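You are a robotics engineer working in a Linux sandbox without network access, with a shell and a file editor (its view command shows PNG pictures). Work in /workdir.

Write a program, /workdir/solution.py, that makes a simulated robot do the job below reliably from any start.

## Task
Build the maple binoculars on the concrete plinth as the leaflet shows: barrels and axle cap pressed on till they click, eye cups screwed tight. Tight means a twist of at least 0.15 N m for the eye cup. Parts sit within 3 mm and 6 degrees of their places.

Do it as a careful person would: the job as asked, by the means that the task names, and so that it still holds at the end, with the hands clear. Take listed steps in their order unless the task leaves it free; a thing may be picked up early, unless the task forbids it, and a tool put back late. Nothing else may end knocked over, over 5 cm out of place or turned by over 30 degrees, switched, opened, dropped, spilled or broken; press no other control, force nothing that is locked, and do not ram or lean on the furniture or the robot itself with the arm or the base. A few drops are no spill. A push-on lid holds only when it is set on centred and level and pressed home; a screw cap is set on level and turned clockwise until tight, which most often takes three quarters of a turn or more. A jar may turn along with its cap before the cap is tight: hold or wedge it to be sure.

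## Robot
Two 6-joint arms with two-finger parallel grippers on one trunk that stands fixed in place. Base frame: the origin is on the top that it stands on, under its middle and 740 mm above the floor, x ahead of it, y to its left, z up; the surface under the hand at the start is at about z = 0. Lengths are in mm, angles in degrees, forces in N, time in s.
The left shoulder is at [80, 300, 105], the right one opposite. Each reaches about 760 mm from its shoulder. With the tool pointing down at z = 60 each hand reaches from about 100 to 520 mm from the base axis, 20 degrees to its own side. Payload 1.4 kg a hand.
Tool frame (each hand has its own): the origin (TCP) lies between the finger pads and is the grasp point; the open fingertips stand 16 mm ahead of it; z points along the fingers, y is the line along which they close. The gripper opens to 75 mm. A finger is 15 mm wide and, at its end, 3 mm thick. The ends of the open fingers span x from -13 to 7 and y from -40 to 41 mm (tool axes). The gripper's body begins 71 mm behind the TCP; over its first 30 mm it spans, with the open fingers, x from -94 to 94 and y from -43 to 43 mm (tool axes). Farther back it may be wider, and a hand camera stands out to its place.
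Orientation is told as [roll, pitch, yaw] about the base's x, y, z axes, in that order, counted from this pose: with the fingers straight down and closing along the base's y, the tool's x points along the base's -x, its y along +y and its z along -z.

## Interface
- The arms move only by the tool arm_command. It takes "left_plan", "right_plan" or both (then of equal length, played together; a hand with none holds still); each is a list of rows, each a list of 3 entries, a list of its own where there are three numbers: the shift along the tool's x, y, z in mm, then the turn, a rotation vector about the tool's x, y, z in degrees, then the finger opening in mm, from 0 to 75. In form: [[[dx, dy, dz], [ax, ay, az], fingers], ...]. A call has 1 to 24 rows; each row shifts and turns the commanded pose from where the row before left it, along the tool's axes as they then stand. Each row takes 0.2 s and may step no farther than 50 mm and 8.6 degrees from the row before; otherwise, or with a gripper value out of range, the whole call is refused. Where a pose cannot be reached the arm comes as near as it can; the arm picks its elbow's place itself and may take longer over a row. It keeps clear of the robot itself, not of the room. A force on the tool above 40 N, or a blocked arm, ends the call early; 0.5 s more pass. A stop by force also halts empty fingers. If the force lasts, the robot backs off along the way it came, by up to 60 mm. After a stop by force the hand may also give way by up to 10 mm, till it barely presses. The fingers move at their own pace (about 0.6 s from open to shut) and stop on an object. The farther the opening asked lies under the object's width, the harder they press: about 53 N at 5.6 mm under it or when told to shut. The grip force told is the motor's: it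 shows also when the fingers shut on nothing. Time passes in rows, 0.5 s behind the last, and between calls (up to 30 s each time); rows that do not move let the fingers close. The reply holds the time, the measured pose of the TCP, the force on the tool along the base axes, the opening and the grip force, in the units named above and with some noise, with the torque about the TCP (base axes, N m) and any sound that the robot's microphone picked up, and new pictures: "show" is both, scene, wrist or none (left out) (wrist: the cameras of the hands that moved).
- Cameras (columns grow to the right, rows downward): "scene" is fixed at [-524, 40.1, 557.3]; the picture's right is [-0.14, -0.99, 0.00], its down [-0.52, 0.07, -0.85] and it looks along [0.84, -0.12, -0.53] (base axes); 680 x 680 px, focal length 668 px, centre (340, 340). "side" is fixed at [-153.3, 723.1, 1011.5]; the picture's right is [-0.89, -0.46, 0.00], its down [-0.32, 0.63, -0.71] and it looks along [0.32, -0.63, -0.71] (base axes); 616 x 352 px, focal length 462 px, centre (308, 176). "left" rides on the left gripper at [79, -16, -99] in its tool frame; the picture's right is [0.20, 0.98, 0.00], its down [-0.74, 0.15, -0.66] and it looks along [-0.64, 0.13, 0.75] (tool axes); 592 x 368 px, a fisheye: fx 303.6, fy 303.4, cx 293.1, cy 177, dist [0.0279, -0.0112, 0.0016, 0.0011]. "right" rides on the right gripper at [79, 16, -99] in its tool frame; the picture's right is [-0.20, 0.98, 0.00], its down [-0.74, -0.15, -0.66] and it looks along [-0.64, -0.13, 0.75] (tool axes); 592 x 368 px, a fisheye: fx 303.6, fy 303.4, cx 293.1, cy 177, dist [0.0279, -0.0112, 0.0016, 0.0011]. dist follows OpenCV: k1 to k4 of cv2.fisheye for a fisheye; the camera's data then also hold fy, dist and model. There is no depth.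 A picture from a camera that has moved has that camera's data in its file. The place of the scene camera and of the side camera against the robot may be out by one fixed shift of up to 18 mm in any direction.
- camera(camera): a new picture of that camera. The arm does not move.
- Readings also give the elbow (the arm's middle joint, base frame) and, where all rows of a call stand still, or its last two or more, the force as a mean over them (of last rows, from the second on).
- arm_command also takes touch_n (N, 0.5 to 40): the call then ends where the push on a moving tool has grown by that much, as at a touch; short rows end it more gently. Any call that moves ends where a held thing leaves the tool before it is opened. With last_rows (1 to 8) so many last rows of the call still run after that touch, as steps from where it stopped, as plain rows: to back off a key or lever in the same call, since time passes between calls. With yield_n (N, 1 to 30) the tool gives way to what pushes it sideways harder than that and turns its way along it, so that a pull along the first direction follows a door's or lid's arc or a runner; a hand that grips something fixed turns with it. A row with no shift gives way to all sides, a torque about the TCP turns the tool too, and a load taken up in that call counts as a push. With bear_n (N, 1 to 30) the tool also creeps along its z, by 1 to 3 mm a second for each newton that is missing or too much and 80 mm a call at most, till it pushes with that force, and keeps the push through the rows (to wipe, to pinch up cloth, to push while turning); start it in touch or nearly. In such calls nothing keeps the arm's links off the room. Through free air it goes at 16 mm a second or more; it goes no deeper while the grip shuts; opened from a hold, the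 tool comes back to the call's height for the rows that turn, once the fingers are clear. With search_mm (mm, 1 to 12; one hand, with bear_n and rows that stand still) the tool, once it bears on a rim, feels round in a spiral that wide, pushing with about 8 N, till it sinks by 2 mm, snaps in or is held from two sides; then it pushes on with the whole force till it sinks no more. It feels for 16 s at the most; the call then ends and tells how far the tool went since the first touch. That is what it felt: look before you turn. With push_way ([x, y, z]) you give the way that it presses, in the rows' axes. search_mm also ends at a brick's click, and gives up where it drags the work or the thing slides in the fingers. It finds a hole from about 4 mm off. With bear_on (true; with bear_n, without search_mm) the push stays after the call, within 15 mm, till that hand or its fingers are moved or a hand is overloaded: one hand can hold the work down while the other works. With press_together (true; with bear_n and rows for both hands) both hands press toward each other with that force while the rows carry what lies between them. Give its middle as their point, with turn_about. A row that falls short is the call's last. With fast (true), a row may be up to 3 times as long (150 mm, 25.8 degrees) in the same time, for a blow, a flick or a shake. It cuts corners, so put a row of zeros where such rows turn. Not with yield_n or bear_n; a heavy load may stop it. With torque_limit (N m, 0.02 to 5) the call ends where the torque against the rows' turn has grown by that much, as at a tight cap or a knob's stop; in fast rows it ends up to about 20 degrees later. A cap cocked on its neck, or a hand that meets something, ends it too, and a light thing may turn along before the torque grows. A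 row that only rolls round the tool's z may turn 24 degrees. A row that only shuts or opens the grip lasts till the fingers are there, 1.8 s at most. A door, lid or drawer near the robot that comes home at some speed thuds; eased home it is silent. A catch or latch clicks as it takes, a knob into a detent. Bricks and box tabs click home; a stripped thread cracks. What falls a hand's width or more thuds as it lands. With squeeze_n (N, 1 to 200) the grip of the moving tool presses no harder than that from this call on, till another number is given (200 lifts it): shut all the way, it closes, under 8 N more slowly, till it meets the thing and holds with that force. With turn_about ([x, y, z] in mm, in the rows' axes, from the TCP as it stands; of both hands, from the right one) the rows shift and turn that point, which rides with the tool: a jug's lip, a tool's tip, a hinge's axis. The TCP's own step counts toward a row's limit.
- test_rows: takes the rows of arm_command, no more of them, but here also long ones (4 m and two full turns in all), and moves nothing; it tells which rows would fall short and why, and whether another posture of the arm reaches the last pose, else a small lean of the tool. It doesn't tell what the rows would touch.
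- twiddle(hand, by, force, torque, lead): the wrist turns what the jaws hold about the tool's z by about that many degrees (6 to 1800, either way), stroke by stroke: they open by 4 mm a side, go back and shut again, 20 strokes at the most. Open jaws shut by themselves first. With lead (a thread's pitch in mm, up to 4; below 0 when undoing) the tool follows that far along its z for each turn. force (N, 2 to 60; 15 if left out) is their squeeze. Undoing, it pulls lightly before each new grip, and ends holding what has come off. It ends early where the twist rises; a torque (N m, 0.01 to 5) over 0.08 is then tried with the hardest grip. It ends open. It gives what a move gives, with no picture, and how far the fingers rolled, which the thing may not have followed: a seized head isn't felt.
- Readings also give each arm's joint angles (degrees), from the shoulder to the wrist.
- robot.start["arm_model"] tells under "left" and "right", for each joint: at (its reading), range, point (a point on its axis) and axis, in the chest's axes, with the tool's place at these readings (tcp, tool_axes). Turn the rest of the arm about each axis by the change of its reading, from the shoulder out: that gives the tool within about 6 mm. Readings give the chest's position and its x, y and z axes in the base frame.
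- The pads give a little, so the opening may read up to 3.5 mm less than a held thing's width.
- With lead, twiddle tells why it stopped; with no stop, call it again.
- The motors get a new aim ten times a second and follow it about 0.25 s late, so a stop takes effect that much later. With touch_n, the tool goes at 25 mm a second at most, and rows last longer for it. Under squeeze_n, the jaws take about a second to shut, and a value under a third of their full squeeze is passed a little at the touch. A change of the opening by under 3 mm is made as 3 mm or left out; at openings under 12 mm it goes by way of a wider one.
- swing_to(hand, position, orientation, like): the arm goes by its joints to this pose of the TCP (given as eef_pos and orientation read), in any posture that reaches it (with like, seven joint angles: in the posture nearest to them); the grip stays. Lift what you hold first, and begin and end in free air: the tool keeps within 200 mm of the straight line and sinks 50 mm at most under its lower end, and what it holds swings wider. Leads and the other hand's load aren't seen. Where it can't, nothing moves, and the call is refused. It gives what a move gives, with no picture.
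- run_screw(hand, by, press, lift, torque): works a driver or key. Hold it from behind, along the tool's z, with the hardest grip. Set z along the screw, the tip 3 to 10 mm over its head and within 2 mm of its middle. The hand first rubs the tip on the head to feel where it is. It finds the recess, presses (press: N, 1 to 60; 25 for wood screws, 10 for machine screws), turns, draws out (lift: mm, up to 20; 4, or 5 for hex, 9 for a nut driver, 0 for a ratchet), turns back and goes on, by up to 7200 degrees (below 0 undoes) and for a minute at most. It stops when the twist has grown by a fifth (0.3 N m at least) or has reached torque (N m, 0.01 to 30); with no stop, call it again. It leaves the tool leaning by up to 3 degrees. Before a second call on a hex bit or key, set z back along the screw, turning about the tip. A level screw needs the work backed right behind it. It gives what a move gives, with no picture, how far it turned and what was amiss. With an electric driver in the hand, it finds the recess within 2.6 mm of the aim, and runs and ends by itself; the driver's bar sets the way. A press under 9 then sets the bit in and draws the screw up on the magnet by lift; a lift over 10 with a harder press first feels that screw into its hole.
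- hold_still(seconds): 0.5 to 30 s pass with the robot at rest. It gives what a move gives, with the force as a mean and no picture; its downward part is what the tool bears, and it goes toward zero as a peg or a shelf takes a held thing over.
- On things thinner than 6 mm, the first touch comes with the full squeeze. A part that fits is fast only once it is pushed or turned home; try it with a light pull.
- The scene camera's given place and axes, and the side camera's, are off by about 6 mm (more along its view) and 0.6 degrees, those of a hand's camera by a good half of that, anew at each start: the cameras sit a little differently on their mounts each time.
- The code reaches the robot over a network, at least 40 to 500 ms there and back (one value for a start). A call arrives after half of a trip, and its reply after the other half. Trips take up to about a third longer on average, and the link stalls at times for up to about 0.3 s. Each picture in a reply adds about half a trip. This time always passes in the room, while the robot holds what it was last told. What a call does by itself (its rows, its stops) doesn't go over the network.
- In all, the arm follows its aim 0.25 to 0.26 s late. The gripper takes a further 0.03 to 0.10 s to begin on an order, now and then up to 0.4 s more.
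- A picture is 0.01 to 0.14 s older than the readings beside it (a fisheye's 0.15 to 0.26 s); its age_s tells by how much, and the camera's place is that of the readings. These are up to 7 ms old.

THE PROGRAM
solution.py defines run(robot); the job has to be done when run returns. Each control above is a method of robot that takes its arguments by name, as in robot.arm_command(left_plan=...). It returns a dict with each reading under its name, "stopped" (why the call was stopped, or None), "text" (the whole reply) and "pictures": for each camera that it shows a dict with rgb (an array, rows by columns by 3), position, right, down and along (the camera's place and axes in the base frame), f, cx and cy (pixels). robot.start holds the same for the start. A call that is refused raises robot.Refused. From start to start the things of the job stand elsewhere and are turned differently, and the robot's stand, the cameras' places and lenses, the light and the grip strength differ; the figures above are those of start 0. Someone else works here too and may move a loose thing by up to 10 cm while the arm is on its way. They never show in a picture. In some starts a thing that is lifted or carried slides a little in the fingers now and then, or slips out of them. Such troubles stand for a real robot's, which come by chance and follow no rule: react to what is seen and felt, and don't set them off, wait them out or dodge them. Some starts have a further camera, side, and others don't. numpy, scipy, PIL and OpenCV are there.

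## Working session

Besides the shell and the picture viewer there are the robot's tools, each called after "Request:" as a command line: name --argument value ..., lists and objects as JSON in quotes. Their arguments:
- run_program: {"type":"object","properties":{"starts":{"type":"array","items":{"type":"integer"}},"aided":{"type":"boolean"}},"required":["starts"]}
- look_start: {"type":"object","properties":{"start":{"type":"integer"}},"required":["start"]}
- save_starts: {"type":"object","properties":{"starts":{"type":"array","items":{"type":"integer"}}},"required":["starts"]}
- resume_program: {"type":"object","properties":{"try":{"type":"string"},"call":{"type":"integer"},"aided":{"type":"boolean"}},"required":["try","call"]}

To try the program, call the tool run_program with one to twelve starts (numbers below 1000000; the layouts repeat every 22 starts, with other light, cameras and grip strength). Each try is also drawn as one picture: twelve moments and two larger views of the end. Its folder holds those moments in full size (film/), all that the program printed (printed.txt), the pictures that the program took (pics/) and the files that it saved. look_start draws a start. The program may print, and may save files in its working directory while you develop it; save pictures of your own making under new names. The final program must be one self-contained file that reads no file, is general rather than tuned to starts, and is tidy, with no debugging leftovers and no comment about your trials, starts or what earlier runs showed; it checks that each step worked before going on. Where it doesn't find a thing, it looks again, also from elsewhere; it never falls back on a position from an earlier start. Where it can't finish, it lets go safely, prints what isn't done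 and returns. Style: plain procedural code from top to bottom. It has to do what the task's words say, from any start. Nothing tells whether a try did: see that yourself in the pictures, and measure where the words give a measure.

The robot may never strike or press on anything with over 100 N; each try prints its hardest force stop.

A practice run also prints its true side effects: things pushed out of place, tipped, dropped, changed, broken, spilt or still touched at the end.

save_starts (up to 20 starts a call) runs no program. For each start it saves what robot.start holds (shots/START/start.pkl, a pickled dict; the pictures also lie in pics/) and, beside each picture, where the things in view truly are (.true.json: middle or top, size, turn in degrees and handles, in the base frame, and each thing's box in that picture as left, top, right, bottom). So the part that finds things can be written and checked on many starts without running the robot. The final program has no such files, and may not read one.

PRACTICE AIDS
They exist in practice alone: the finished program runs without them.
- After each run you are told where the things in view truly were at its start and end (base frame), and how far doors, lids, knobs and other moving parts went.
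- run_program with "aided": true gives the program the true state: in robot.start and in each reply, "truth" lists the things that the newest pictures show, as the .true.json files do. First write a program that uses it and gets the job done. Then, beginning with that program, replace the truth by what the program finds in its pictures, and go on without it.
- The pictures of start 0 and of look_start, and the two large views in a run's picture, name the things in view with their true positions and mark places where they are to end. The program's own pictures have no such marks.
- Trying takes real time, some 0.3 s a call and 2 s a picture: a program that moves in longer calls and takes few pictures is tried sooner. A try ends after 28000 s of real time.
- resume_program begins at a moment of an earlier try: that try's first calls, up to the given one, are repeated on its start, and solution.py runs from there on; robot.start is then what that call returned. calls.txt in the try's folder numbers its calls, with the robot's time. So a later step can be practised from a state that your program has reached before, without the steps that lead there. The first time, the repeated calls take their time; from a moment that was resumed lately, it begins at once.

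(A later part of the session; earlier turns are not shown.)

Request:
resume_program --try "030_start1" --call 639 --aided true

```text
start 1: the program ran to its end; ended at 1851 s after 268 calls; force stops 0; side effects: none; picture: runs/031_start1/film.png
truly, at the start (base frame, mm): concrete plinth middle [375.0, -214.0, 16.0], turned -47.0 degrees; axle bridge middle [146.0, -5.0, 37.0], turned -45.0 degrees; eyepiece yoke middle [267.0, -102.0, 6.0], turned 16.0 degrees; lens hood middle [182.0, -181.0, 17.0], turned 85.0 degrees; objective lens middle [239.0, -315.0, 8.0], turned -160.0 degrees; prism housing middle [196.0, 150.0, 39.0], turned 116.0 degrees; lens hood middle [356.0, -362.0, 17.0], turned -100.0 degrees; objective lens middle [656.0, -438.0, 8.0], turned 179.0 degrees; prism housing middle [432.0, -437.0, 39.0], turned -148.0 degrees; long eyepiece middle [180.0, 43.0, 13.0], turned -77.0 degrees; short eyepiece middle [620.0, -323.0, 7.0], turned 87.0 degrees; dioptre ring middle [477.0, -199.0, 6.0], turned 118.0 degrees; focus ring middle [69.0, -152.0, 7.0], turned 12.0 degrees; maple barrel middle [271.0, 74.0, 24.0], turned 138.0 degrees; eye cup middle [329.0, 0.0, 9.0], turned -151.0 degrees; maple barrel middle [508.0, -294.0, 24.0], turned -128.0 degrees
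truly, at the end (base frame, mm): concrete plinth middle [352.0, -216.0, 16.0], turned -93.0 degrees; axle bridge middle [352.0, -216.0, 137.0], turned 86.0 degrees; eyepiece yoke middle [352.0, -216.0, 148.0], turned -94.0 degrees; lens hood middle [348.0, -268.0, 39.0], turned 42.0 degrees; prism housing middle [349.0, -262.0, 149.0], turned -94.0 degrees; lens hood middle [356.0, -165.0, 39.0], turned -141.0 degrees; prism housing middle [356.0, -171.0, 149.0], turned 82.0 degrees; long eyepiece middle [354.0, -184.0, 166.0], turned 86.0 degrees; short eyepiece middle [350.0, -248.0, 172.0], turned 42.0 degrees; dioptre ring middle [350.0, -248.0, 159.0], turned 153.0 degrees; focus ring middle [352.0, -216.0, 160.0], turned 43.0 degrees; maple barrel middle [348.0, -268.0, 86.0], turned -4.0 degrees; eye cup middle [354.0, -184.0, 188.0], turned -65.0 degrees; maple barrel middle [356.0, -165.0, 86.0], turned -153.0 degrees; eye cup middle [567.0, -179.0, 9.0], turned -147.0 degrees; axle cap middle [352.0, -216.0, 174.0], turned -31.0 degrees
calls 907 looks 29 real 1060 cpu 6 ['#804 stopped in row 6 (right hand): the held thing left the tool; the commanded pose is now the measured one stopped in ', '#813 stopped in row 9 (right hand): the torque grew by the amount asked; the commanded pose is now the measured one stop', '#821 stopped in row 9 (right hand): the torque grew by the amount asked; the commanded pose is now the measured one stop', '#836 stopped in row 18 (right hand): the held thing left the tool; the commanded pose is now the measured one stopped in', '#868 stopped in row 3 (right hand): the held thing left the tool; the commanded pose is now the measured one stopped in ', '#886 stopped in row 6 (right hand): the held thing left the tool; the commanded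 pose is now the measured one stopped in ']
```

```bash
cd /workdir; cut -c1-260 runs/031_start1/log.txt | head -150
```

```text
[639] best_stroke -> right tilt 30 yaws [425 335] cost 14.9
[645] TRUTH {'centre': [357.0, -189.0, 193.0], 'yaw': 176.0, 'tilt': 0, 'foot_top_z': [183.0, 202.0]} [356.0, -188.0, 166.0] est 3.79
[645] settle 0 steps [-0.38  0.32 -0.05  0.34 -0.05  0.16] -> [-0.38  0.32 -0.05  0.34 -0.05  0.16] 0.7
[647]    sq 10 {} grip 11.3 w 27.8 twist 0.17 beyond [-0.13  1.04  0.87  1.79  0.28  0.97] [5.4, 0.1, 9.1] [-0.06, 0.09, 0.13]
[648]    sq 10 {} grip 10.8 w 27.8 twist 0.19 beyond [-0.35  0.4   1.57  1.27 -0.54  1.19] [-2.4, -3.5, 0.3] [0.03, -0.18, 0.13]
[649]    sq 10 {} grip 10.9 w 27.8 twist 0.19 beyond [-0.21  0.32  1.47  0.7  -1.06  1.13] [-4.2, -5.0, -0.7] [0.1, -0.13, 0.13]
[652] TRUTH {'centre': [356.0, -189.0, 192.0], 'yaw': 88.0, 'tilt': 0, 'foot_top_z': [183.0, 201.0]} [356.0, -189.0, 166.0] est 3.57
[652] settle 0 steps [-0.3   0.18  0.22 -0.09  0.09 -0.05] -> [-0.3   0.18  0.22 -0.09  0.09 -0.05] 0.5
[654]    sq 10 {} grip 11.1 w 27.8 twist 0.20 beyond [-0.21  0.99  0.81  2.    0.4   1.09] [5.8, 0.1, 8.7] [-0.07, 0.08, 0.11]
[655]    sq 10 {} grip 11.3 w 28.2 twist 0.22 beyond [-0.23  0.66  1.11  1.78 -0.52  1.31] [-4.2, -4.2, -0.6] [0.05, -0.18, 0.15]
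[656]    sq 10 {} grip 11.3 w 27.8 twist 0.07 beyond [-0.18  0.57  1.13  1.   -1.24  0.46] [-4.3, -4.9, 0.1] [0.06, -0.03, 0.11]
[659] TRUTH {'centre': [356.0, -189.0, 192.0], 'yaw': -2.0, 'tilt': 0, 'foot_top_z': [183.0, 201.0]} [356.0, -189.0, 166.0] est 3.36
[660] settle 1 steps [-1.25  0.16 -0.05  0.08 -0.13  0.14] -> [-0.02  0.44  0.22  0.14 -0.42  0.14] 0.6
[662]    sq 10 {'torque_limit': 0.1} grip 12.3 w 27.8 twist 0.09 beyond [-0.22  0.74  0.94  1.09 -0.94  0.51] [-4.0, -4.4, 0.4] [0.04, -0.12, 0.08]
[665] TRUTH {'centre': [355.0, -189.0, 192.0], 'yaw': -92.0, 'tilt': 0, 'foot_top_z': [182.0, 201.0]} [355.0, -189.0, 166.0] est 3.15
[666] settle 1 steps [-0.88  1.7   1.77  0.15 -0.19  0.44] -> [-0.02  0.38 -0.15 -0.35  0.05  0.18] 0.5
[668]    sq 10 {'torque_limit': 0.1} grip 6.8 w 28.2 twist 0.18 beyond [-0.29  0.64  0.97  1.17 -0.99  0.97] [-3.1, -4.9, 0.7] [0.11, -0.11, 0.14]
[671] TRUTH {'centre': [355.0, -189.0, 191.0], 'yaw': 179.0, 'tilt': 0, 'foot_top_z': [182.0, 200.0]} [355.0, -189.0, 166.0] est 2.92
[673] settle 2 steps [ 0.58  0.91  2.01  0.   -0.3   0.04] -> [ 0.25  0.2  -0.75 -0.63  0.41 -0.51] 0.9
[675]    sq 10 {} grip 12.2 w 27.8 twist 0.22 beyond [-0.01  1.23  0.59  2.29  0.91  1.1 ] [5.9, -0.4, 8.6] [0.0, 0.12, 0.14]
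[676]    sq 10 {} grip 12.2 w 27.8 twist 0.22 beyond [-0.22  0.99  0.8   2.25 -0.31  1.23] [-3.6, -3.9, -0.3] [0.11, -0.19, 0.12]
[677]    sq 10 {} grip 12.1 w 27.8 twist 0.26 beyond [-0.16  0.79  0.95  1.55 -1.01  1.37] [-2.8, -4.8, 0.8] [0.05, -0.15, 0.11]
[680] TRUTH {'centre': [355.0, -189.0, 191.0], 'yaw': 88.0, 'tilt': 0, 'foot_top_z': [182.0, 200.0]} [355.0, -189.0, 166.0] est 2.56
[685] settle 5 steps [-0.17  1.26  1.96 -0.02 -0.06 -0.08] -> [-0.21  0.23  0.07 -1.05 -0.05 -0.04] 0.8
[687]    sq 10 {} grip 12.5 w 27.8 twist 0.19 beyond [-0.13  0.98  0.67  2.25  0.69  0.98] [7.1, 0.0, 7.8] [0.13, 0.14, 0.11]
[688]    sq 10 {} grip 12.2 w 27.8 twist 0.22 beyond [0.06 0.84 0.68 2.42 0.07 1.11] [-3.3, -3.6, -0.2] [0.21, -0.11, 0.15]
[689]    sq 10 {} grip 12.5 w 27.8 twist 0.15 beyond [-0.29  0.95  0.43  1.92 -1.24  0.77] [-3.2, -5.4, 0.1] [0.23, -0.08, 0.12]
[692] TRUTH {'centre': [354.0, -189.0, 191.0], 'yaw': -2.0, 'tilt': 0, 'foot_top_z': [181.0, 200.0]} [354.0, -189.0, 166.0] est 2.21
[695] settle 3 steps [ 0.57 -0.43  0.93 -0.26 -0.23 -0.07] -> [ 0.24  0.1  -0.65  0.02  0.61 -1.04] 0.8
[697]    sq 10 {} grip 7.4 w 28.2 twist 0.27 beyond [0.   1.2  0.48 2.16 1.   1.4 ] [4.4, 0.1, 7.5] [-0.02, 0.05, 0.1]
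[698]    sq 10 {} grip 6.8 w 28.2 twist 0.23 beyond [-0.2   0.97  0.79  2.03 -0.02  1.23] [-4.1, -3.5, 0.0] [0.09, -0.16, 0.09]
[699]    sq 10 {} grip 6.9 w 28.2 twist 0.19 beyond [-0.35  0.97  0.64  1.51 -0.93  0.98] [-3.2, -5.7, 0.4] [0.11, -0.09, 0.09]
[702] TRUTH {'centre': [354.0, -189.0, 190.0], 'yaw': -92.0, 'tilt': 0, 'foot_top_z': [181.0, 199.0]} [354.0, -189.0, 166.0] est 1.97
[704] settle 2 steps [ 1.1   0.98  2.57 -0.05 -0.24 -0.02] -> [ 0.05 -0.36  0.33 -0.72  0.21 -0.63] 0.7
[706]    sq 10 {} grip 12.6 w 27.8 twist 0.20 beyond [-0.23  1.24  0.31  2.51  0.87  1.03] [5.9, -1.0, 8.5] [0.13, 0.2, 0.12]
[707]    sq 10 {} grip 13.0 w 27.8 twist 0.15 beyond [-0.23  0.99  0.53  2.47 -0.15  0.77] [-4.2, -5.3, 0.1] [0.16, -0.09, 0.13]
[708]    sq 10 {} grip 12.5 w 27.8 twist 0.24 beyond [-0.06  1.29  0.11  2.34 -0.65  1.12] [-4.4, -6.0, 0.5] [0.15, -0.09, 0.1]
[711] TRUTH {'centre': [354.0, -189.0, 190.0], 'yaw': 177.0, 'tilt': 0, 'foot_top_z': [181.0, 199.0]} [354.0, -189.0, 166.0] est 1.78
[713] settle 2 steps [ 1.29  1.12  2.17  0.06  0.01 -0.02] -> [ 0.04 -0.17 -0.23 -0.78  0.18  0.34] 0.6
[715]    sq 10 {} grip 6.7 w 28.2 twist 0.22 beyond [-0.18  1.46  0.01  2.82  0.52  1.27] [5.5, 0.3, 7.8] [-0.02, 0.08, 0.16]
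[716]    sq 10 {} grip 6.4 w 28.2 twist 0.20 beyond [-0.27  1.02  0.53  2.38 -0.29  1.11] [-4.7, -4.7, -0.1] [0.08, -0.1, 0.12]
[717]    sq 10 {} grip 6.6 w 28.2 twist 0.25 beyond [-0.31  1.01  0.42  1.94 -1.2   1.27] [-2.8, -5.9, 0.6] [0.14, -0.08, 0.13]
[720] TRUTH {'centre': [354.0, -189.0, 190.0], 'yaw': 89.0, 'tilt': 0, 'foot_top_z': [181.0, 199.0]} [354.0, -189.0, 166.0] est 1.47
[724] settle 4 steps [ 2.13  0.08  2.52 -0.03 -0.1  -0.33] -> [-0.03 -0.09 -0.02 -0.66  0.49  0.46] 0.6
[726]    sq 10 {} grip 11.9 w 27.8 twist 0.16 beyond [-0.29  1.32  0.28  2.69  0.45  0.89] [6.5, 0.3, 7.7] [0.09, 0.12, 0.14]
[727]    sq 10 {} grip 11.8 w 27.8 twist 0.11 beyond [-0.39  1.07  0.51  2.54 -0.56  0.64] [-3.8, -4.5, -0.1] [0.12, -0.17, 0.13]
[728]    sq 10 {} grip 11.8 w 27.8 twist 0.23 beyond [-0.22  1.26  0.2   2.29 -1.06  1.09] [-3.4, -4.1, 1.3] [0.11, -0.12, 0.12]
[731] TRUTH {'centre': [354.0, -189.0, 189.0], 'yaw': -1.0, 'tilt': 0, 'foot_top_z': [180.0, 198.0]} [354.0, -189.0, 166.0] est 1.22
[737] settle 6 steps [ 2.31  0.02  2.29 -0.17 -0.17 -0.07] -> [-0.66  0.45 -0.16 -0.13  1.17 -0.32] 1.4
[739]    sq 10 {} grip 7.0 w 28.2 twist 0.21 beyond [-0.27  1.5   0.17  2.57  0.65  1.17] [5.9, -0.4, 9.1] [0.01, 0.08, 0.09]
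[740]    sq 10 {} grip 6.7 w 28.2 twist 0.19 beyond [-0.26  1.16  0.6   2.22 -0.07  1.01] [-3.7, -4.3, -0.5] [0.11, -0.15, 0.12]
[741]    sq 10 {} grip 7.0 w 28.2 twist 0.20 beyond [-0.29  1.24  0.3   1.86 -0.77  0.97] [-3.5, -5.4, -0.2] [0.06, -0.09, 0.16]
[744] TRUTH {'centre': [354.0, -189.0, 189.0], 'yaw': -91.0, 'tilt': 0, 'foot_top_z': [180.0, 198.0]} [354.0, -190.0, 166.0] est 0.91
[746] settle 2 steps [ 2.15  1.25  2.77  0.05  0.01 -0.09] -> [ 0.13  0.05 -0.24 -0.1   0.52  0.43] 0.4
[748]    sq 10 {} grip 9.1 w 28.2 twist 0.21 beyond [-0.25  1.86 -0.25  2.8   0.37  1.2 ] [5.5, -0.2, 7.8] [0.0, 0.06, 0.11]
[749]    sq 10 {} grip 8.4 w 28.2 twist 0.21 beyond [-0.35  1.54  0.17  2.45 -0.14  1.15] [-3.5, -4.4, 0.5] [0.1, -0.04, 0.14]
[750]    sq 10 {} grip 9.1 w 28.2 twist 0.28 beyond [-0.28  1.42  0.08  2.1  -0.55  1.31] [-2.3, -4.3, 0.2] [0.05, -0.11, 0.1]
[753] TRUTH {'centre': [354.0, -190.0, 189.0], 'yaw': 180.0, 'tilt': 0, 'foot_top_z': [180.0, 198.0]} [354.0, -190.0, 166.0] est 0.66
[755] settle 2 steps [ 2.95  0.88  2.69 -0.11 -0.27 -0.11] -> [ 0.12  0.13  0.45 -0.34  0.43  0.07] 0.6
[757]    sq 10 {} grip 6.0 w 28.2 twist 0.26 beyond [-0.24  1.6   0.01  2.6   0.61  1.45] [6.4, -1.2, 8.4] [-0.04, 0.1, 0.12]
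[758]    sq 10 {} grip 6.3 w 28.2 twist 0.22 beyond [-0.34  1.26  0.24  2.45 -0.21  1.19] [-3.7, -4.8, 0.5] [0.05, -0.12, 0.11]
[759]    sq 10 {} grip 9.1 w 28.2 twist 0.22 beyond [-0.37  1.14  0.25  1.89 -0.81  1.05] [-3.8, -5.0, -0.9] [0.09, -0.11, 0.1]
[762] TRUTH {'centre': [354.0, -190.0, 188.0], 'yaw': 89.0, 'tilt': 0, 'foot_top_z': [179.0, 197.0]} [354.0, -190.0, 166.0] est 0.32
[772] settle 10 steps [ 2.59 -0.02  3.8  -0.03  0.19 -0.29] -> [ 3.09 -0.06  3.61  0.19 -0.04  0.55] 5.2
[774]    sq 10 {} grip 12.5 w 28.2 twist 0.18 beyond [-0.22  1.37 -0.27  2.28  0.61  0.98] [6.4, -0.5, 5.5] [0.07, 0.15, 0.13]
[775]    sq 10 {} grip 11.9 w 28.2 twist 0.26 beyond [-0.31  1.33 -0.35  2.53  0.19  1.33] [-3.6, -5.1, 0.0] [0.16, -0.15, 0.23]
[776]    sq 10 {} grip 13.9 w 29.4 twist 0.17 beyond [-0.65  1.21 -0.24  1.67 -0.01  0.68] [-2.2, -4.1, 0.5] [0.12, -0.1, 0.29]
[779] TRUTH {'centre': [354.0, -190.0, 188.0], 'yaw': 16.0, 'tilt': 0, 'foot_top_z': [179.0, 197.0]} [354.0, -190.0, 166.0] est 0.12
[783] settle 4 steps [ 4.41  0.07  3.53 -0.27 -0.42 -0.03] -> [ 0.9   0.26 -0.   -0.29  0.86  1.48] 1.4
[785]    sq 10 {} grip 18.9 w 28.2 twist 0.12 beyond [-0.54  1.75 -0.64  3.29  0.23  0.8 ] [4.5, -0.2, 7.3] [0.02, 0.12, 0.26]
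[786]    sq 10 {} grip 11.1 w 30.1 twist 0.25 beyond [-0.34  1.22 -0.32  2.44  0.22  1.24] [-4.1, -3.7, 0.1] [0.12, -0.1, 0.17]
[787]    sq 10 {} grip 12.9 w 29.4 twist 0.43 beyond [-0.47  0.89 -0.3   1.68 -0.09  2.1 ] [-2.5, -6.0, -0.2] [0.12, -0.1, 0.3]
[790] TRUTH {'centre': [353.0, -190.0, 188.0], 'yaw': 16.0, 'tilt': 0, 'foot_top_z': [179.0, 197.0]} [353.0, -190.0, 166.0] est 0.03
[800] settle 10 steps [4.05 0.77 3.24 0.03 0.1  0.13] -> [4.98 2.25 2.39 0.09 0.76 2.06] 6.9
[802]    sq 10 {} grip 7.3 w 28.2 twist 0.14 beyond [-0.45  1.63 -0.6   3.23  0.29  0.85] [6.3, 0.5, 7.3] [-0.01, 0.06, 0.23]
[803]    sq 10 {} grip 8.3 w 28.2 twist -0.00 beyond [-0.25  1.3  -0.08  2.99 -1.32  0.19] [-1.8, -3.5, 0.6] [0.06, -0.09, 0.17]
   !! #804 stopped in row 6 (right hand): the held thing left the tool; the commanded pose is now the measured one stopped in row 6 (right hand): the held thing left the tool; the commanded pose is now the measured one
[804]    stopped stopped in row 6 (right hand): the held thing left the tool; the commanded pose is now the measured one [-0.02, 0.14, -0.01] [27.5, -0.1, 0.0, 88.0, 73.0, 117.0, 47.5]
[810] TRUTH {'centre': [354.0, -190.0, 188.0], 'yaw': 16.0, 'tilt': 0, 'foot_top_z': [179.0, 197.0]} [354.0, -190.0, 166.0] est -0.06
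[811] settle 1 steps [-0.65  0.85 -0.27 -0.16  0.21 -0.05] -> [-0.06  0.15 -0.38 -0.45 -0.11  0.44] 0.5
   !! #813 stopped in row 9 (right hand): the torque grew by the amount asked; the commanded pose is now the measured one stopped in row 9 (right hand): the torque grew by the amount asked; the commanded pose is now the measured one
[813]    stopped stopped in row 9 (right hand): the torque grew by the amount asked; the commanded pose is now the measured one [0.03, 0.04, -0.09] [19.7, -5.7, 0.0, 94.5, 63.1, 86.4, -10.6]
[817] TRUTH {'centre': [353.0, -190.0, 188.0], 'yaw': 15.0, 'tilt': 0, 'foot_top_z': [179.0, 197.0]} [353.0, -189.0, 166.0] est 0.15
[819] settle 2 steps [-1.78  0.96 -0.17 -0.19 -0.11 -0.13] -> [ 0.07 -0.1   0.07 -0.21 -0.38 -0.61] 0.4
   !! #821 stopped in row 9 (right hand): the torque grew by the amount asked; the commanded pose is now the measured one stopped in row 9 (right hand): the torque grew by the amount asked; the commanded pose is now the measured one
[821]    stopped stopped in row 9 (right hand): the torque grew by the amount asked; the commanded pose is now the measured one [-0.04, 0.09, -0.1] [19.5, -5.5, 0.0, 94.4, 62.8, 86.1, -10.7]
[825] TRUTH {'centre': [353.0, -190.0, 188.0], 'yaw': 15.0, 'tilt': 0, 'foot_top_z': [179.0, 197.0]} [353.0, -190.0, 166.0] est 0.16
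[828] settle 3 steps [-0.5   2.57 -0.52  0.24  0.22  0.36] -> [-0.11 -0.16  0.47 -0.68 -0.61  1.  ] 0.8
[830]    sq 10 {'torque_limit': 0.2} grip 12.6 w 29.1 twist 0.32 beyond [-0.09  0.5   0.49  1.   -0.1   1.6 ] [-4.0, -5.7, -0.3] [0.13, -0.09, 0.32]
[833] TRUTH {'centre': [353.0, -190.0, 188.0], 'yaw': 15.0, 'tilt': 0, 'foot_top_z': [179.0, 197.0]} [353.0, -190.0, 166.0] est 0.06
[834] settle 1 steps [-0.36  1.17  0.41 -0.02 -0.2   0.29] -> [-0.02  0.05  0.16 -0.37 -0.28  0.17] 0.3
   !! #836 stopped in row 18 (right hand): the held thing left the tool; the commanded pose is now the measured one stopped in row 18 (right hand): the held thing left the tool; the commanded pose is now the measured one
[836]    stopped stopped in row 18 (right hand): the held thing left the tool; the commanded pose is now the measured one [0.07, 0.1, -0.01] [27.2, 0.6, 0.0, 87.2, 73.7, 116.3, 46.7]
[842] TRUTH {'centre': [354.0, -190.0, 188.0], 'yaw': 15.0, 'tilt': 0, 'foot_top_z': [179.0, 197.0]} [354.0, -190.0, 166.0] est -0.04
[844] settle 2 steps [ 1.2   0.42 -0.13 -0.16 -0.19 -0.21] -> [-0.23  0.44  0.54 -0.4  -0.2  -0.17] 0.8
[846]    sq 7 {} grip 5.6 w 28.5 twist -0.03 beyond [-0.36  0.09  0.29  1.25 -0.33 -0.03] [6.3, 0.3, 5.0] [0.02, 0.14, 0.15]
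[847]    sq 7 {} grip 7.1 w 30.1 twist 0.11 beyond [-0.36  0.11  0.3   0.4   0.35  0.51] [-4.3, -2.8, -0.2] [0.09, -0.12, 0.26]
[848]    sq 7 {} grip 6.8 w 29.4 twist 0.42 beyond [-0.29 -0.12  0.32  0.24  1.14  2.07] [-4.2, -5.1, -0.1] [0.11, -0.08, 0.3]
[851] TRUTH {'centre': [354.0, -190.0, 188.0], 'yaw': 14.0, 'tilt': 0, 'foot_top_z': [179.0, 197.0]} [354.0, -190.0, 166.0] est 0.06
[856] settle 5 steps [ 0.73 -0.11  0.34  0.13  0.18 -0.01] -> [ 0.12 -0.35 -0.09  0.84  0.2   0.78] 0.8
[858]    sq 14 {} grip 13.9 w 28.2 twist 0.10 beyond [-0.26  0.5   1.07  1.63  0.52  0.51] [6.8, 0.9, 8.6] [0.01, 0.13, 0.23]
[859]    sq 14 {} grip 17.6 w 29.8 twist 0.39 beyond [-0.26  0.73  0.69  1.68  0.9   1.95] [-4.7, -4.3, -0.6] [0.12, -0.1, 0.26]
[860]    sq 14 {} grip 17.3 w 28.8 twist 0.20 beyond [-0.5   0.2   1.    0.61 -0.71  1.11] [-3.5, -5.2, -0.3] [0.1, -0.1, 0.38]
[863] TRUTH {'centre': [353.0, -190.0, 188.0], 'yaw': 13.0, 'tilt': 0, 'foot_top_z': [179.0, 197.0]} [354.0, -190.0, 166.0] est -0.00
[864] settle 1 steps [ 0.2   0.54  1.29  0.02 -0.28  0.5 ] -> [ 0.05  0.17  0.69  0.17  0.2  -0.36] 0.6
[866]    sq 20 {} grip 13.4 w 28.2 twist 0.18 beyond [-0.18  0.6   0.8   1.88  0.75  0.93] [6.4, 0.6, 7.0] [0.0, 0.07, 0.11]
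[867]    sq 20 {} grip 22.2 w 29.4 twist 0.10 beyond [-0.38  0.54  1.02  2.03 -0.37  0.57] [-3.3, -4.2, -0.2] [0.1, -0.12, 0.26]
   !! #868 stopped in row 3 (right hand): the held thing left the tool; the commanded pose is now the measured one stopped in row 3 (right hand): the held thing left the tool; the commanded pose is now the measured one
[868]    stopped stopped in row 3 (right hand): the held thing left the tool; the commanded pose is now the measured one [0.02, 0.13, 0.02] [25.3, -2.5, 0.0, 91.0, 67.4, 108.9, 30.4]
[873] TRUTH {'centre': [354.0, -190.0, 188.0], 'yaw': 13.0, 'tilt': 0, 'foot_top_z': [179.0, 197.0]} [354.0, -190.0, 166.0] est 0.00
[873] settle 0 steps [-0.24  0.43  0.5   0.01  0.06 -0.09] -> [-0.24  0.43  0.5   0.01  0.06 -0.09] 0.8
[875]    sq 28 {} grip 25.0 w 27.8 twist 0.03 beyond [-0.11  0.89  0.58  1.97  0.75  0.07] [5.0, 0.6, 7.8] [-0.01, 0.12, 0.16]
[876]    sq 28 {} grip 30.0 w 28.5 twist 0.74 beyond [-0.51  0.63  1.3   1.72  1.83  3.71] [-3.2, -4.4, -0.1] [0.15, -0.11, 0.68]
[877]    sq 28 {} grip 24.0 w 27.5 twist 0.08 beyond [-0.34  0.2   1.01  0.84 -0.88  0.47] [-3.6, -5.9, 0.5] [0.09, -0.09, 0.22]
[880] TRUTH {'centre': [354.0, -190.0, 188.0], 'yaw': 3.0, 'tilt': 0, 'foot_top_z': [179.0, 197.0]} [354.0, -190.0, 166.0] est 0.05
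[882] settle 2 steps [-0.23  1.03  1.59  0.09 -0.32  0.29] -> [-0.15  0.12  0.8  -0.16 -0.02 -0.37] 0.7
[884]    sq 40 {} grip 39.8 w 29.1 twist 0.84 beyond [-0.68  0.8   1.54  1.16  2.15  4.22] [5.0, -0.7, 9.6] [-0.04, 0.17, 0.74]
[885]    sq 40 {} grip 32.6 w 27.5 twist 0.40 beyond [-0.28  0.54  1.36  1.51  1.02  1.96] [-3.9, -3.4, -1.1] [0.09, -0.13, 0.41]
   !! #886 stopped in row 6 (right hand): the held thing left the tool; the commanded pose is now the measured one stopped in row 6 (right hand): the held thing left the tool; the commanded pose is now the measured one
[886]    stopped stopped in row 6 (right hand): the held thing left the tool; the commanded pose is now the measured one [0.0, 0.1, 0.0] [27.6, 1.4, 0.0, 86.3, 74.5, 116.4, 47.7]
[892] TRUTH {'centre': [354.0, -189.0, 188.0], 'yaw': -5.0, 'tilt': 0, 'foot_top_z': [179.0, 197.0]} [354.0, -189.0, 166.0] est 0.08
[892] settle 0 steps [ 0.04  0.65 -0.15 -0.24  0.21 -0.21] -> [ 0.04  0.65 -0.15 -0.24  0.21 -0.21] 0.7
[894]    sq 53 {} grip 51.9 w 27.5 twist 1.03 beyond [-0.69  1.57  0.95  1.47  2.19  5.31] [4.8, -1.4, 9.8] [-0.17, 0.14, 0.93]
[895]    sq 53 {} grip 51.7 w 27.8 twist 0.93 beyond [-0.59  0.85  2.06  2.63  2.17  4.65] [-3.5, -5.0, 1.5] [0.16, -0.21, 0.97]
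[896]    sq 53 {} grip 52.1 w 27.8 twist 0.90 beyond [-0.43  0.83  2.17  2.77  0.55  4.4 ] [-3.8, -4.5, 0.9] [0.06, -0.13, 0.89]
[899] TRUTH {'centre': [353.0, -184.0, 188.0], 'yaw': -63.0, 'tilt': 0, 'foot_top_z': [179.0, 197.0]} [354.0, -184.0, 166.0] est 1.00
[901] settle 2 steps [-1.76  2.9   2.03  0.14 -0.18  0.36] -> [ 0.03 -0.52  0.43 -0.84 -0.39 -0.08] 0.9
[903]    sq 10 {} grip 14.5 w 28.5 twist 0.42 beyond [-0.5   0.82  0.65  1.78  1.39  2.1 ] [5.3, -0.4, 7.4] [0.03, 0.15, 0.35]
[904]    sq 10 {} grip 9.1 w 28.2 twist 0.02 beyond [-0.29  0.4   1.41  0.71  0.48 -0.05] [-4.6, -2.9, 0.3] [0.07, -0.13, 0.18]
[905]    sq 10 {} grip 9.4 w 26.9 twist 0.20 beyond [-0.53  0.52  1.28  0.8   0.83  0.83] [-4.3, -2.6, 0.0] [0.01, -0.08, 0.2]
```

View /workdir/runs/031_start1/film.png

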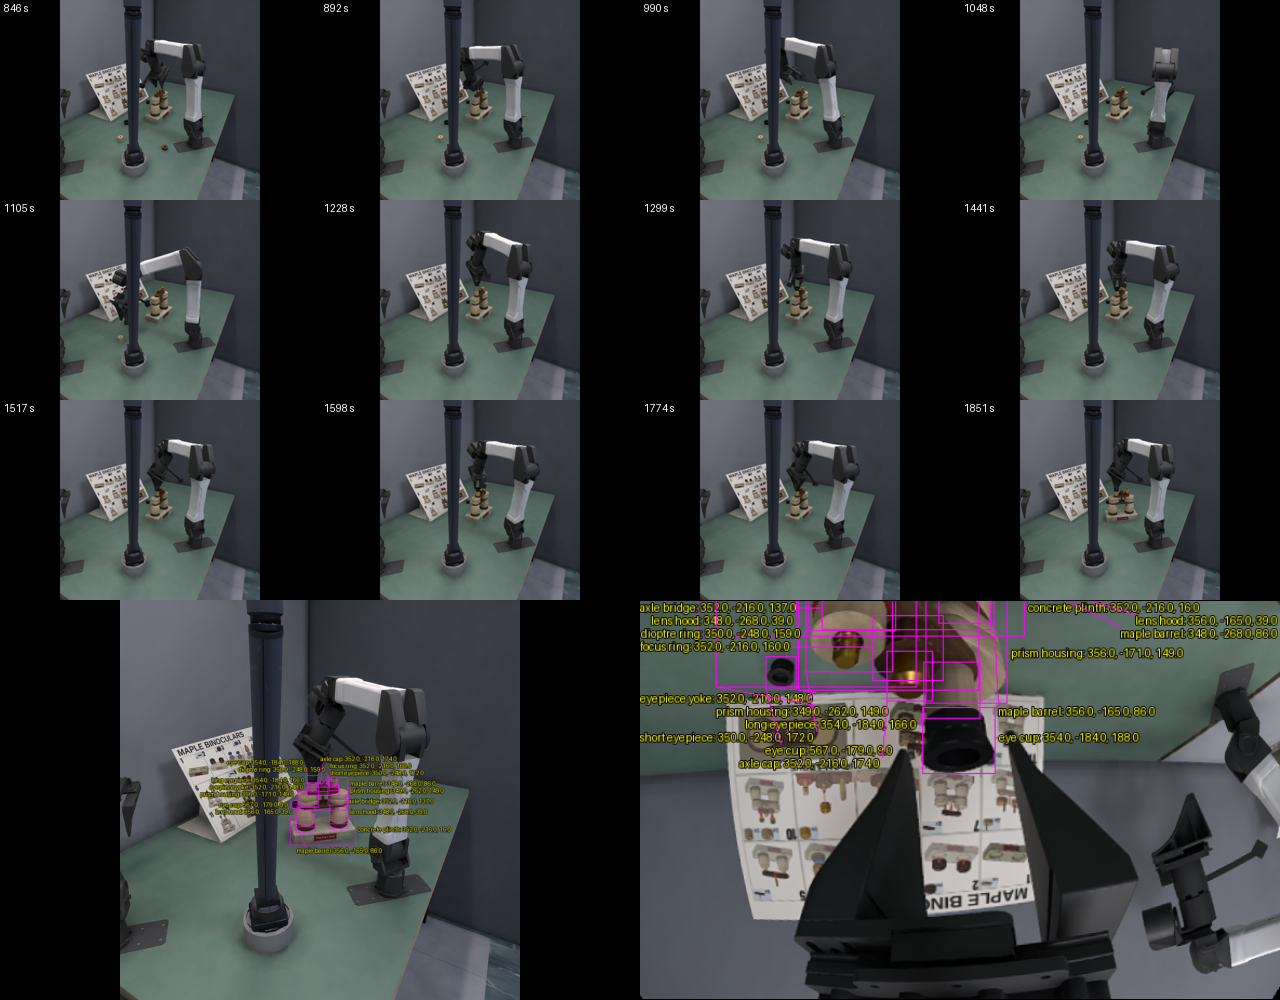

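```bash
cd /workdir; grep -i -c "crack" runs/031_start1/log.txt; cat src/5_move.py
```

```text
0


# ---------------------------------------------------------------- keeping clear

BOARD_WIDTH, BOARD_LENGTH, BOARD_LEAN = 422, 303, 30
BOARD = shape("grey", [solid(0, BOARD_LENGTH + 4, 1, x=(0, 30), y=BOARD_WIDTH / 2)])
STAND = shape("grey", [solid(0, 60, 1, x=(40, 192), y=BOARD_WIDTH / 2), solid(60, 200, 1, x=(120, 192), y=BOARD_WIDTH / 2)])
POST = shape("grey", [solid(0, 40, 54), solid(40, 90, 44)])
POLE = shape("grey", [solid(0, 600, 30)])
ARM_BASE = shape("grey", [solid(0, 6, 5, x=(-45, 45), y=100), solid(6, 150, 50)])
KEEP_OUT = [solid(0, 60, 47, y=72), solid(60, 80, 36, y=72)]  # round an arm's base; the robot goes no nearer
OWN_CIRCLE = 300  # no wall stands this near to an arm's base
TALLEST_PART = 78
ROOM = 14  # kept round the hand and what it carries on their way


def fixture(form, pose):
    return Record(form=form, pose=pose, holder=None, built=True)


def held_by(arm):
    return next((part for part in job.parts if part.holder is arm), None)


def arm_balls(arm, joints, opening, laden=True):
    """Centres, radii, and the number of those that go with the hand, for an array of postures."""
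    poses = chain(true_base(arm), joints)
    hand = arm.balls[:, :4] + np.outer(arm.balls[:, 4], [0, opening / 2, 0, 0])
    part = held_by(arm)
    if part and laden:
        hand = np.vstack([hand, np.c_[apply(mount(arm) @ part.pose, part.form.balls[:, :3]), part.form.balls[:, 3]]])
    groups = [(6, hand)] + list(LINK_BALLS.items())
    return (np.concatenate([apply(poses[:, link], balls[:, :3]) for link, balls in groups], 1),
            np.concatenate([balls[:, 3] for _, balls in groups]), len(hand))


def clearance(arm, joints, opening, ignore=(), laden=True):
    """For each posture, the least room between the arm and all else; 40 stands for plenty."""
    centres, radii, in_hand = arm_balls(arm, joints, opening, laden)
    room = np.minimum(centres[..., 2] - radii + np.where(radii < 6, 8, 0), 40)
    to_wall = (job.walls[:, 2] - centres[..., :2] @ job.walls[:, :2].T).min(-1)
    room = np.minimum(room, np.maximum(to_wall, OWN_CIRCLE - norm(centres[..., :2] - arm.base[:2, 3], axis=-1)) - radii)
    own = centres[:, :in_hand, None] - centres[:, None, in_hand:in_hand + len(LINK_BALLS[1]):2]
    room[:, :in_hand] = np.minimum(room[:, :in_hand], norm(own, axis=-1).min(-1) - radii[:in_hand] - 45)
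    as_read = arm_balls(arm, joints - arm.error[ZERO], opening, False)
    bare = as_read[0][:, :as_read[2]] - arm.error[:3]
    allowed = np.minimum(distance_to(KEEP_OUT, bare - arm.base[:3, 3]), distance_to(POST.layers, bare) - 8)
    room[:, :as_read[2]] = np.minimum(room[:, :as_read[2]], allowed - radii[:as_read[2]])
    squares = (centres ** 2).sum(-1)
    for thing in job.parts + job.fixtures + job.leaflet + job.planned:
        if thing.holder or any(thing is other for other in ignore):
            continue
        middle = apply(thing.pose, thing.form.middle)
        near = squares - 2 * centres @ middle + middle @ middle < (thing.form.size + radii + 30) ** 2
        if thing.form is ARM_BASE and norm(thing.pose[:3, 3] - arm.base[:3, 3]) < 1:
            near[:, in_hand:] = False
        if near.any():
            distance = distance_to(thing.form.layers, apply(inv(thing.pose), centres[near]))
            radius = radii[np.nonzero(near)[1]]
            room[near] = np.minimum(room[near], distance - radius - (0 if thing.built else np.minimum(radius / 2, 5)))
    other = other_arm(arm)
    far, far_radii, _ = arm_balls(other, other.rest[None], 75, False)
    far, far_radii, big = far[0, far_radii > 3], far_radii[far_radii > 3], radii > 3
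    apart = np.sqrt(np.abs(squares[:, big, None] - 2 * centres[:, big] @ far.T + (far ** 2).sum(1))) - far_radii
    room[:, big] = np.minimum(room[:, big], apart.min(-1) - radii[big] - 40)
    return room.min(1)


def lowest(arm, joints):
    """For each posture, the height of the lowest point of the hand and what it carries."""
    centres, radii, in_hand = arm_balls(arm, joints, 75)
    return (centres[:, :in_hand, 2] - radii[:in_hand]).min(1)


def other_arm(arm):
    return next(other for other in job.arms.values() if other is not arm)


STRIDE = np.array([3.5, 3.5, 3.5, 6, 6, 7.5])  # degrees of each joint for a row


def between(start, end, pace=1.0):
    """The postures from start (left out) to end, at most pace strides apart."""
    count = int(np.abs((end - start) / STRIDE).max() / pace) + 1
    return np.linspace(start, end, count + 1)[1:]


def route(arm, start, goal, opening):
    """Postures that lead from start to goal without touching anything, above the loose parts where the ends allow."""
    at_ends = clearance(arm, np.array([start, goal]), opening)
    floor = min(TALLEST_PART + 5, lowest(arm, np.array([start, goal])).min() - 5)

    def clear(a, b):
        for pace in (2, 0.35):
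            path = between(a, b, pace)
            off_ends = [np.abs((path - end) / STRIDE).max(1) for end in (start, goal)]
            need = np.min([np.full(len(path), ROOM)] + [room - 2 + off for room, off in zip(at_ends, off_ends)], 0)
            if lowest(arm, path).min() < floor or (clearance(arm, path, opening) < need).any():
                return False
        return True

    if clear(start, goal):
        return [goal]
    leaving, arriving = [], []
    for scatter in (1, 2, 4, 7):
        share = job.random.uniform(-0.1, 1.1, (150, 1)).clip(0, 1)
        stops = start + share * (goal - start) + scatter * (
            job.random.normal(size=(150, 6)) * [3, 5, 5, 6, 5, 8] + [0, -5, 0, 0, 0, 0])
        stops = stops[(slack(arm, stops) > 4) & (lowest(arm, stops) > floor)]
        stops = stops[clearance(arm, stops, opening) > ROOM + 5] if len(stops) else stops
        for stop in sorted(stops, key=lambda s: norm((s - start) / STRIDE) + norm((s - goal) / STRIDE))[:25]:
            from_start, to_goal = clear(start, stop), clear(stop, goal)
            if from_start and to_goal:
                return [stop, goal]
            leaving += [stop] * from_start
            arriving += [stop] * to_goal
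        pairs = sorted(itertools.product(leaving, arriving), key=lambda pair: norm((pair[0] - pair[1]) / STRIDE))
        for first, second in pairs[:25]:
            if clear(first, second):
                return [first, second, goal]
    raise Trouble(f"the {arm.name} arm finds no free way")


# ---------------------------------------------------------------- moving

# A command has to lead a joint: by its friction, by more of that for each N m of load, and by its sag for each N m.
# Last, the robot's own commanded pose is a little off the sum of the rows, as if the arm's base stood elsewhere.
RUB, DRAG, SAG, DRIFT = range(4)
LEAD_MEAN = np.array([[0.6, 0.5, 0.5, 1.35, 1.15, 0.9], [0, 0.14, 0.14, 0, 0, 0], [0, -0.03, -0.04, 0, 0, 0], np.zeros(6)])
LEAD_SPREAD = np.array([[0.1, 0.1, 0.1, 0.2, 0.2, 0.15], [0, 0.02, 0.02, 0, 0, 0], [0, 0.02, 0.02, 0.15, 0.15, 0],
                        [1, 1, 1, 0.15, 0.15, 0.15]])

# A joint cannot be led by less than a few tenths of a degree. A short pulse beyond KICK moves it by smaller steps.
KICK = np.array([0.95, 1.0, 1.0, 1.7, 1.6, 1.2])
KICK_YIELD = 0.45  # degrees of movement for each degree of pulse
KICK_SCATTER = np.array([0.5, 0.5, 0.5, 0.25, 0.17, 0.17])  # as a share of the step
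JOINTS = np.arange(6)


def take_readings(reply):
    """Follows the joint readings, less the give of the links. Pictures set them more finely."""
    for arm in job.arms.values():
        angles = np.delete(reply[arm.name + "_joint angles"], 2) - [0, 0, 0, 0, 90, 0]
        angles[[0, 4, 5]] *= -np.sign(arm.base[1, 3])
        arm.strain = np.zeros(6) if arm.aim is None else arm.aim - angles
        arm.read = arm.read + (angles - GIVE * arm.strain) - arm.told
        arm.told, arm.width = angles - GIVE * arm.strain, reply[arm.name + "_gripper_width"]
    return reply


def anchor(arm):
    """Rows count from the commanded pose, which is unknown after a stop: this sets it where the arm stands."""
    pose = chain(arm.base, arm.read)[6]
    level = pose @ DOWN
    angles = [np.arctan2(level[2, 1], level[2, 2]), -np.arcsin(level[2, 0]), np.arctan2(level[1, 0], level[0, 0])]
    arm.aim, arm.sent = arm.read.copy(), pose
    arm.lead[DRIFT], arm.lead_doubt = 0, np.diag(LEAD_SPREAD.ravel() ** 2)
    take_readings(job.robot.swing_to(hand=arm.name, position=pose[:3, 3].tolist(),
                                     orientation=(np.array(angles) / DEG).tolist()))


def command(arm, aims, **options):
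    """Plays commanded joint angles as rows. Gives the reply; where it ended early, arm.aim is None."""
    if arm.aim is None:
        anchor(arm)
    aims = list(np.clip(aims, LOWEST + 0.2, HIGHEST - 0.2))
    base, poses = nudge(arm.base, arm.lead[DRIFT]), [arm.sent]
    for start, end in zip([arm.aim] + aims, aims):
        step = gap(poses[-1], chain(base, end)[6])
        count = int(max(norm(step[:3]) / 44, norm(step[3:]) / 8)) + 1
        poses += list(chain(base, np.linspace(start, end, count + 1)[1:])[:, 6])
    steps = [inv(a) @ b for a, b in zip(poses, poses[1:])]
    rows = [[step[:3, 3].tolist(), rotvec(step).tolist(), arm.opening] for step in steps]
    for first in range(0, len(rows), 24):
        arm.aim = None
        reply = job.robot.arm_command(**{arm.name + "_plan": rows[first:first + 24]}, **options)
        if reply["stopped"] or any("out of reach" in key for key in reply):
            break
        arm.aim, arm.sent = aims[-1], poses[-1]
    return take_readings(reply)


def rest_aim(arm, joints):
    """The command under which the joints stand unstrained in this true posture."""
    return joints - joint_error(arm, joints - arm.error[ZERO]) + arm.lead[SAG] * loads(joints)


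def friction(arm, joints):
    """How far a command has to lead each joint to keep it moving."""
    return arm.lead[RUB] + arm.lead[DRAG] * np.abs(loads(joints))


def leading(arm, path):
    """The commands that lead the joints through true postures, and the way that each joint went last."""
    before, way, aims = posture(arm), np.zeros(6), []
    for point in path:
        moving = np.abs(point - before) > 0.02
        way, before = np.where(moving, np.sign(point - before), way), np.where(moving, point, before)
        aims.append(rest_aim(arm, before) + way * friction(arm, before))
    return aims, way


def drive(arm, path, **options):
    """Moves through true postures and eases off at the end."""
    aims, way = leading(arm, path)
    command(arm, aims + aims[-1:] * 2 + [rest_aim(arm, path[-1])], **options)
    return way


def learn_lead(arm, way, miss):
    """A Kalman update of the arm's leads, from how far the joints that went this way have fallen short."""
    load, by_base = loads(arm.read), inv(jacobian(chain(arm.base, arm.read), arm.base[:3, 3]))
    rates = np.hstack([np.diag(way), np.diag(way * np.abs(load)), np.diag(load), by_base]) * np.abs(way)[:, None]
    doubt = arm.lead_doubt + np.diag(LEAD_SPREAD.ravel() ** 2) / 200
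    gain = doubt @ rates.T @ inv(rates @ doubt @ rates.T + 0.3 ** 2 * np.eye(6))
    arm.lead += (gain @ np.clip(miss, -0.8, 0.8)).reshape(4, 6)
    arm.lead_doubt = doubt - gain @ rates @ doubt


def free_move(arm, path):
    """A move that meets nothing, and so shows how far the joints lag."""
    start = posture(arm)
    way = drive(arm, path)
    if arm.aim is None:
        raise Trouble(f"the {arm.name} arm was stopped on its way")
    learn_lead(arm, way * (way * (path[-1] - start) > 1), path[-1] - posture(arm))


def travel(arm, goal):
    path, start = [], posture(arm)
    for stop in route(arm, start, goal, max(arm.width, 0 if held_by(arm) else arm.opening)):
        ease = np.linspace(0, 1, int(1.3 * len(between(start, stop))) + 2)[1:, None]
        path += list(start + (stop - start) * (1 - np.cos(np.pi * ease)) / 2)
        start = stop
    free_move(arm, path)


def glide(arm, joints, point, goal, pace):
    """Postures, pace mm apart, that take a point of the hand (a pose in the tool's axes) straight to a goal.

    Where a joint is at its limit, the hand leans instead.
    """
    base, weights, path = true_base(arm), np.array([1, 1, 1, 0.7, 0.7, 0.7]), []
    low, high = LOWEST + 1.7 + arm.error[ZERO], HIGHEST - 1.7 + arm.error[ZERO]
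    start = chain(base, joints)[6] @ point
    step = gap(start, goal)
    for share in np.linspace(0, 1, int(max(norm(step[:3]), 2 * norm(step[3:])) / pace) + 2)[1:]:
        for _ in range(4):
            poses = chain(base, joints)
            now = poses[6] @ point
            miss = gap(now, nudge(start, share * step)) * weights
            rates = jacobian(poses, now[:3, 3]) * weights[:, None]
            for _ in range(2):
                change = np.linalg.solve(rates.T @ rates + 0.05 * np.eye(6), rates.T @ miss)
                rates = rates * ~(((joints >= high) & (change > 0)) | ((joints <= low) & (change < 0)))
            joints = np.clip(joints + np.clip(change, -5, 5), low, high)
        path.append(joints)


def inch(arm, change):
    """A small step of some joints."""
    read, start, way = arm.read, posture(arm), np.sign(change)
    end = rest_aim(arm, start + change)
    if np.abs(change).max() > 0.8:
        drive(arm, [start + change * (np.abs(change) > 0.4)])
        return
    rows = (way > 0).astype(int), JOINTS
    pulse = way * (arm.kick[rows] + arm.lead[DRAG] * np.abs(loads(start))) + change / KICK_YIELD
    command(arm, [rest_aim(arm, start) + pulse, end, end])
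    arm.read = np.where((way == 0) & (np.abs(arm.read - read) < 0.15), read, arm.read)
    short = np.clip(way * (start + change - posture(arm)), -0.3, 0.3)
    arm.kick[rows] = np.clip(arm.kick[rows] + 0.4 * short / KICK_YIELD, KICK - 0.6, KICK + 0.6)


JOINT_SETS = grid(*[(0, 1)] * 6)[1:]


def amend(arm, now, goal, weights):
    """Inches a pose that goes with the hand towards its goal, by the set of joints that promises most."""
    miss = weights @ gap(now, goal)
    rates = weights @ jacobian(chain(true_base(arm), posture(arm)), now[:3, 3])
    used = rates * JOINT_SETS[:, None]
    changes = np.linalg.solve(used.transpose(0, 2, 1) @ used + 0.1 * np.eye(6), (miss @ used)[..., None])[..., 0]
    scatter = (0.06 * JOINT_SETS + KICK_SCATTER * np.minimum(np.abs(changes), 0.6)) * norm(rates, axis=0)
    beyond = slack(arm, posture(arm) + changes) < min(1.7, slack(arm, posture(arm)) - 0.01)
    caution = 0.7 if norm(miss) < 2.5 else 0.2
    inch(arm, changes[np.argmin(norm(miss - changes @ rates.T, axis=1) ** 2 + caution * norm(scatter, axis=1) ** 2 + 100 * beyond)])


def settle(arm, point, goal, weights, tries=10):
    """Inches a point of the hand (a pose in the tool's axes) to its goal. Gives the weighted miss that is left."""
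    for attempt in range(tries + 1):
        now = tool_pose(arm) @ point
        miss = norm(weights @ gap(now, goal))
        if miss < 1 + 0.025 * attempt ** 2 or attempt == tries:
            return miss
        amend(arm, now, goal, weights)


def set_fingers(arm, opening, squeeze=200):
    arm.opening = float(np.clip(opening, 0, 75))
    return command(arm, [rest_aim(arm, posture(arm))] * (2 if squeeze == 200 else 5), squeeze_n=squeeze)


def look(arm):
    """Takes a picture with the hand's camera and learns all that it shows."""
    view = new_view(job.robot.camera(camera=arm.name)["pictures"][arm.name], arm.name)
    arm.read = view.read
    absorb(view)
    if lacking():
        discover(view)
    return view
```

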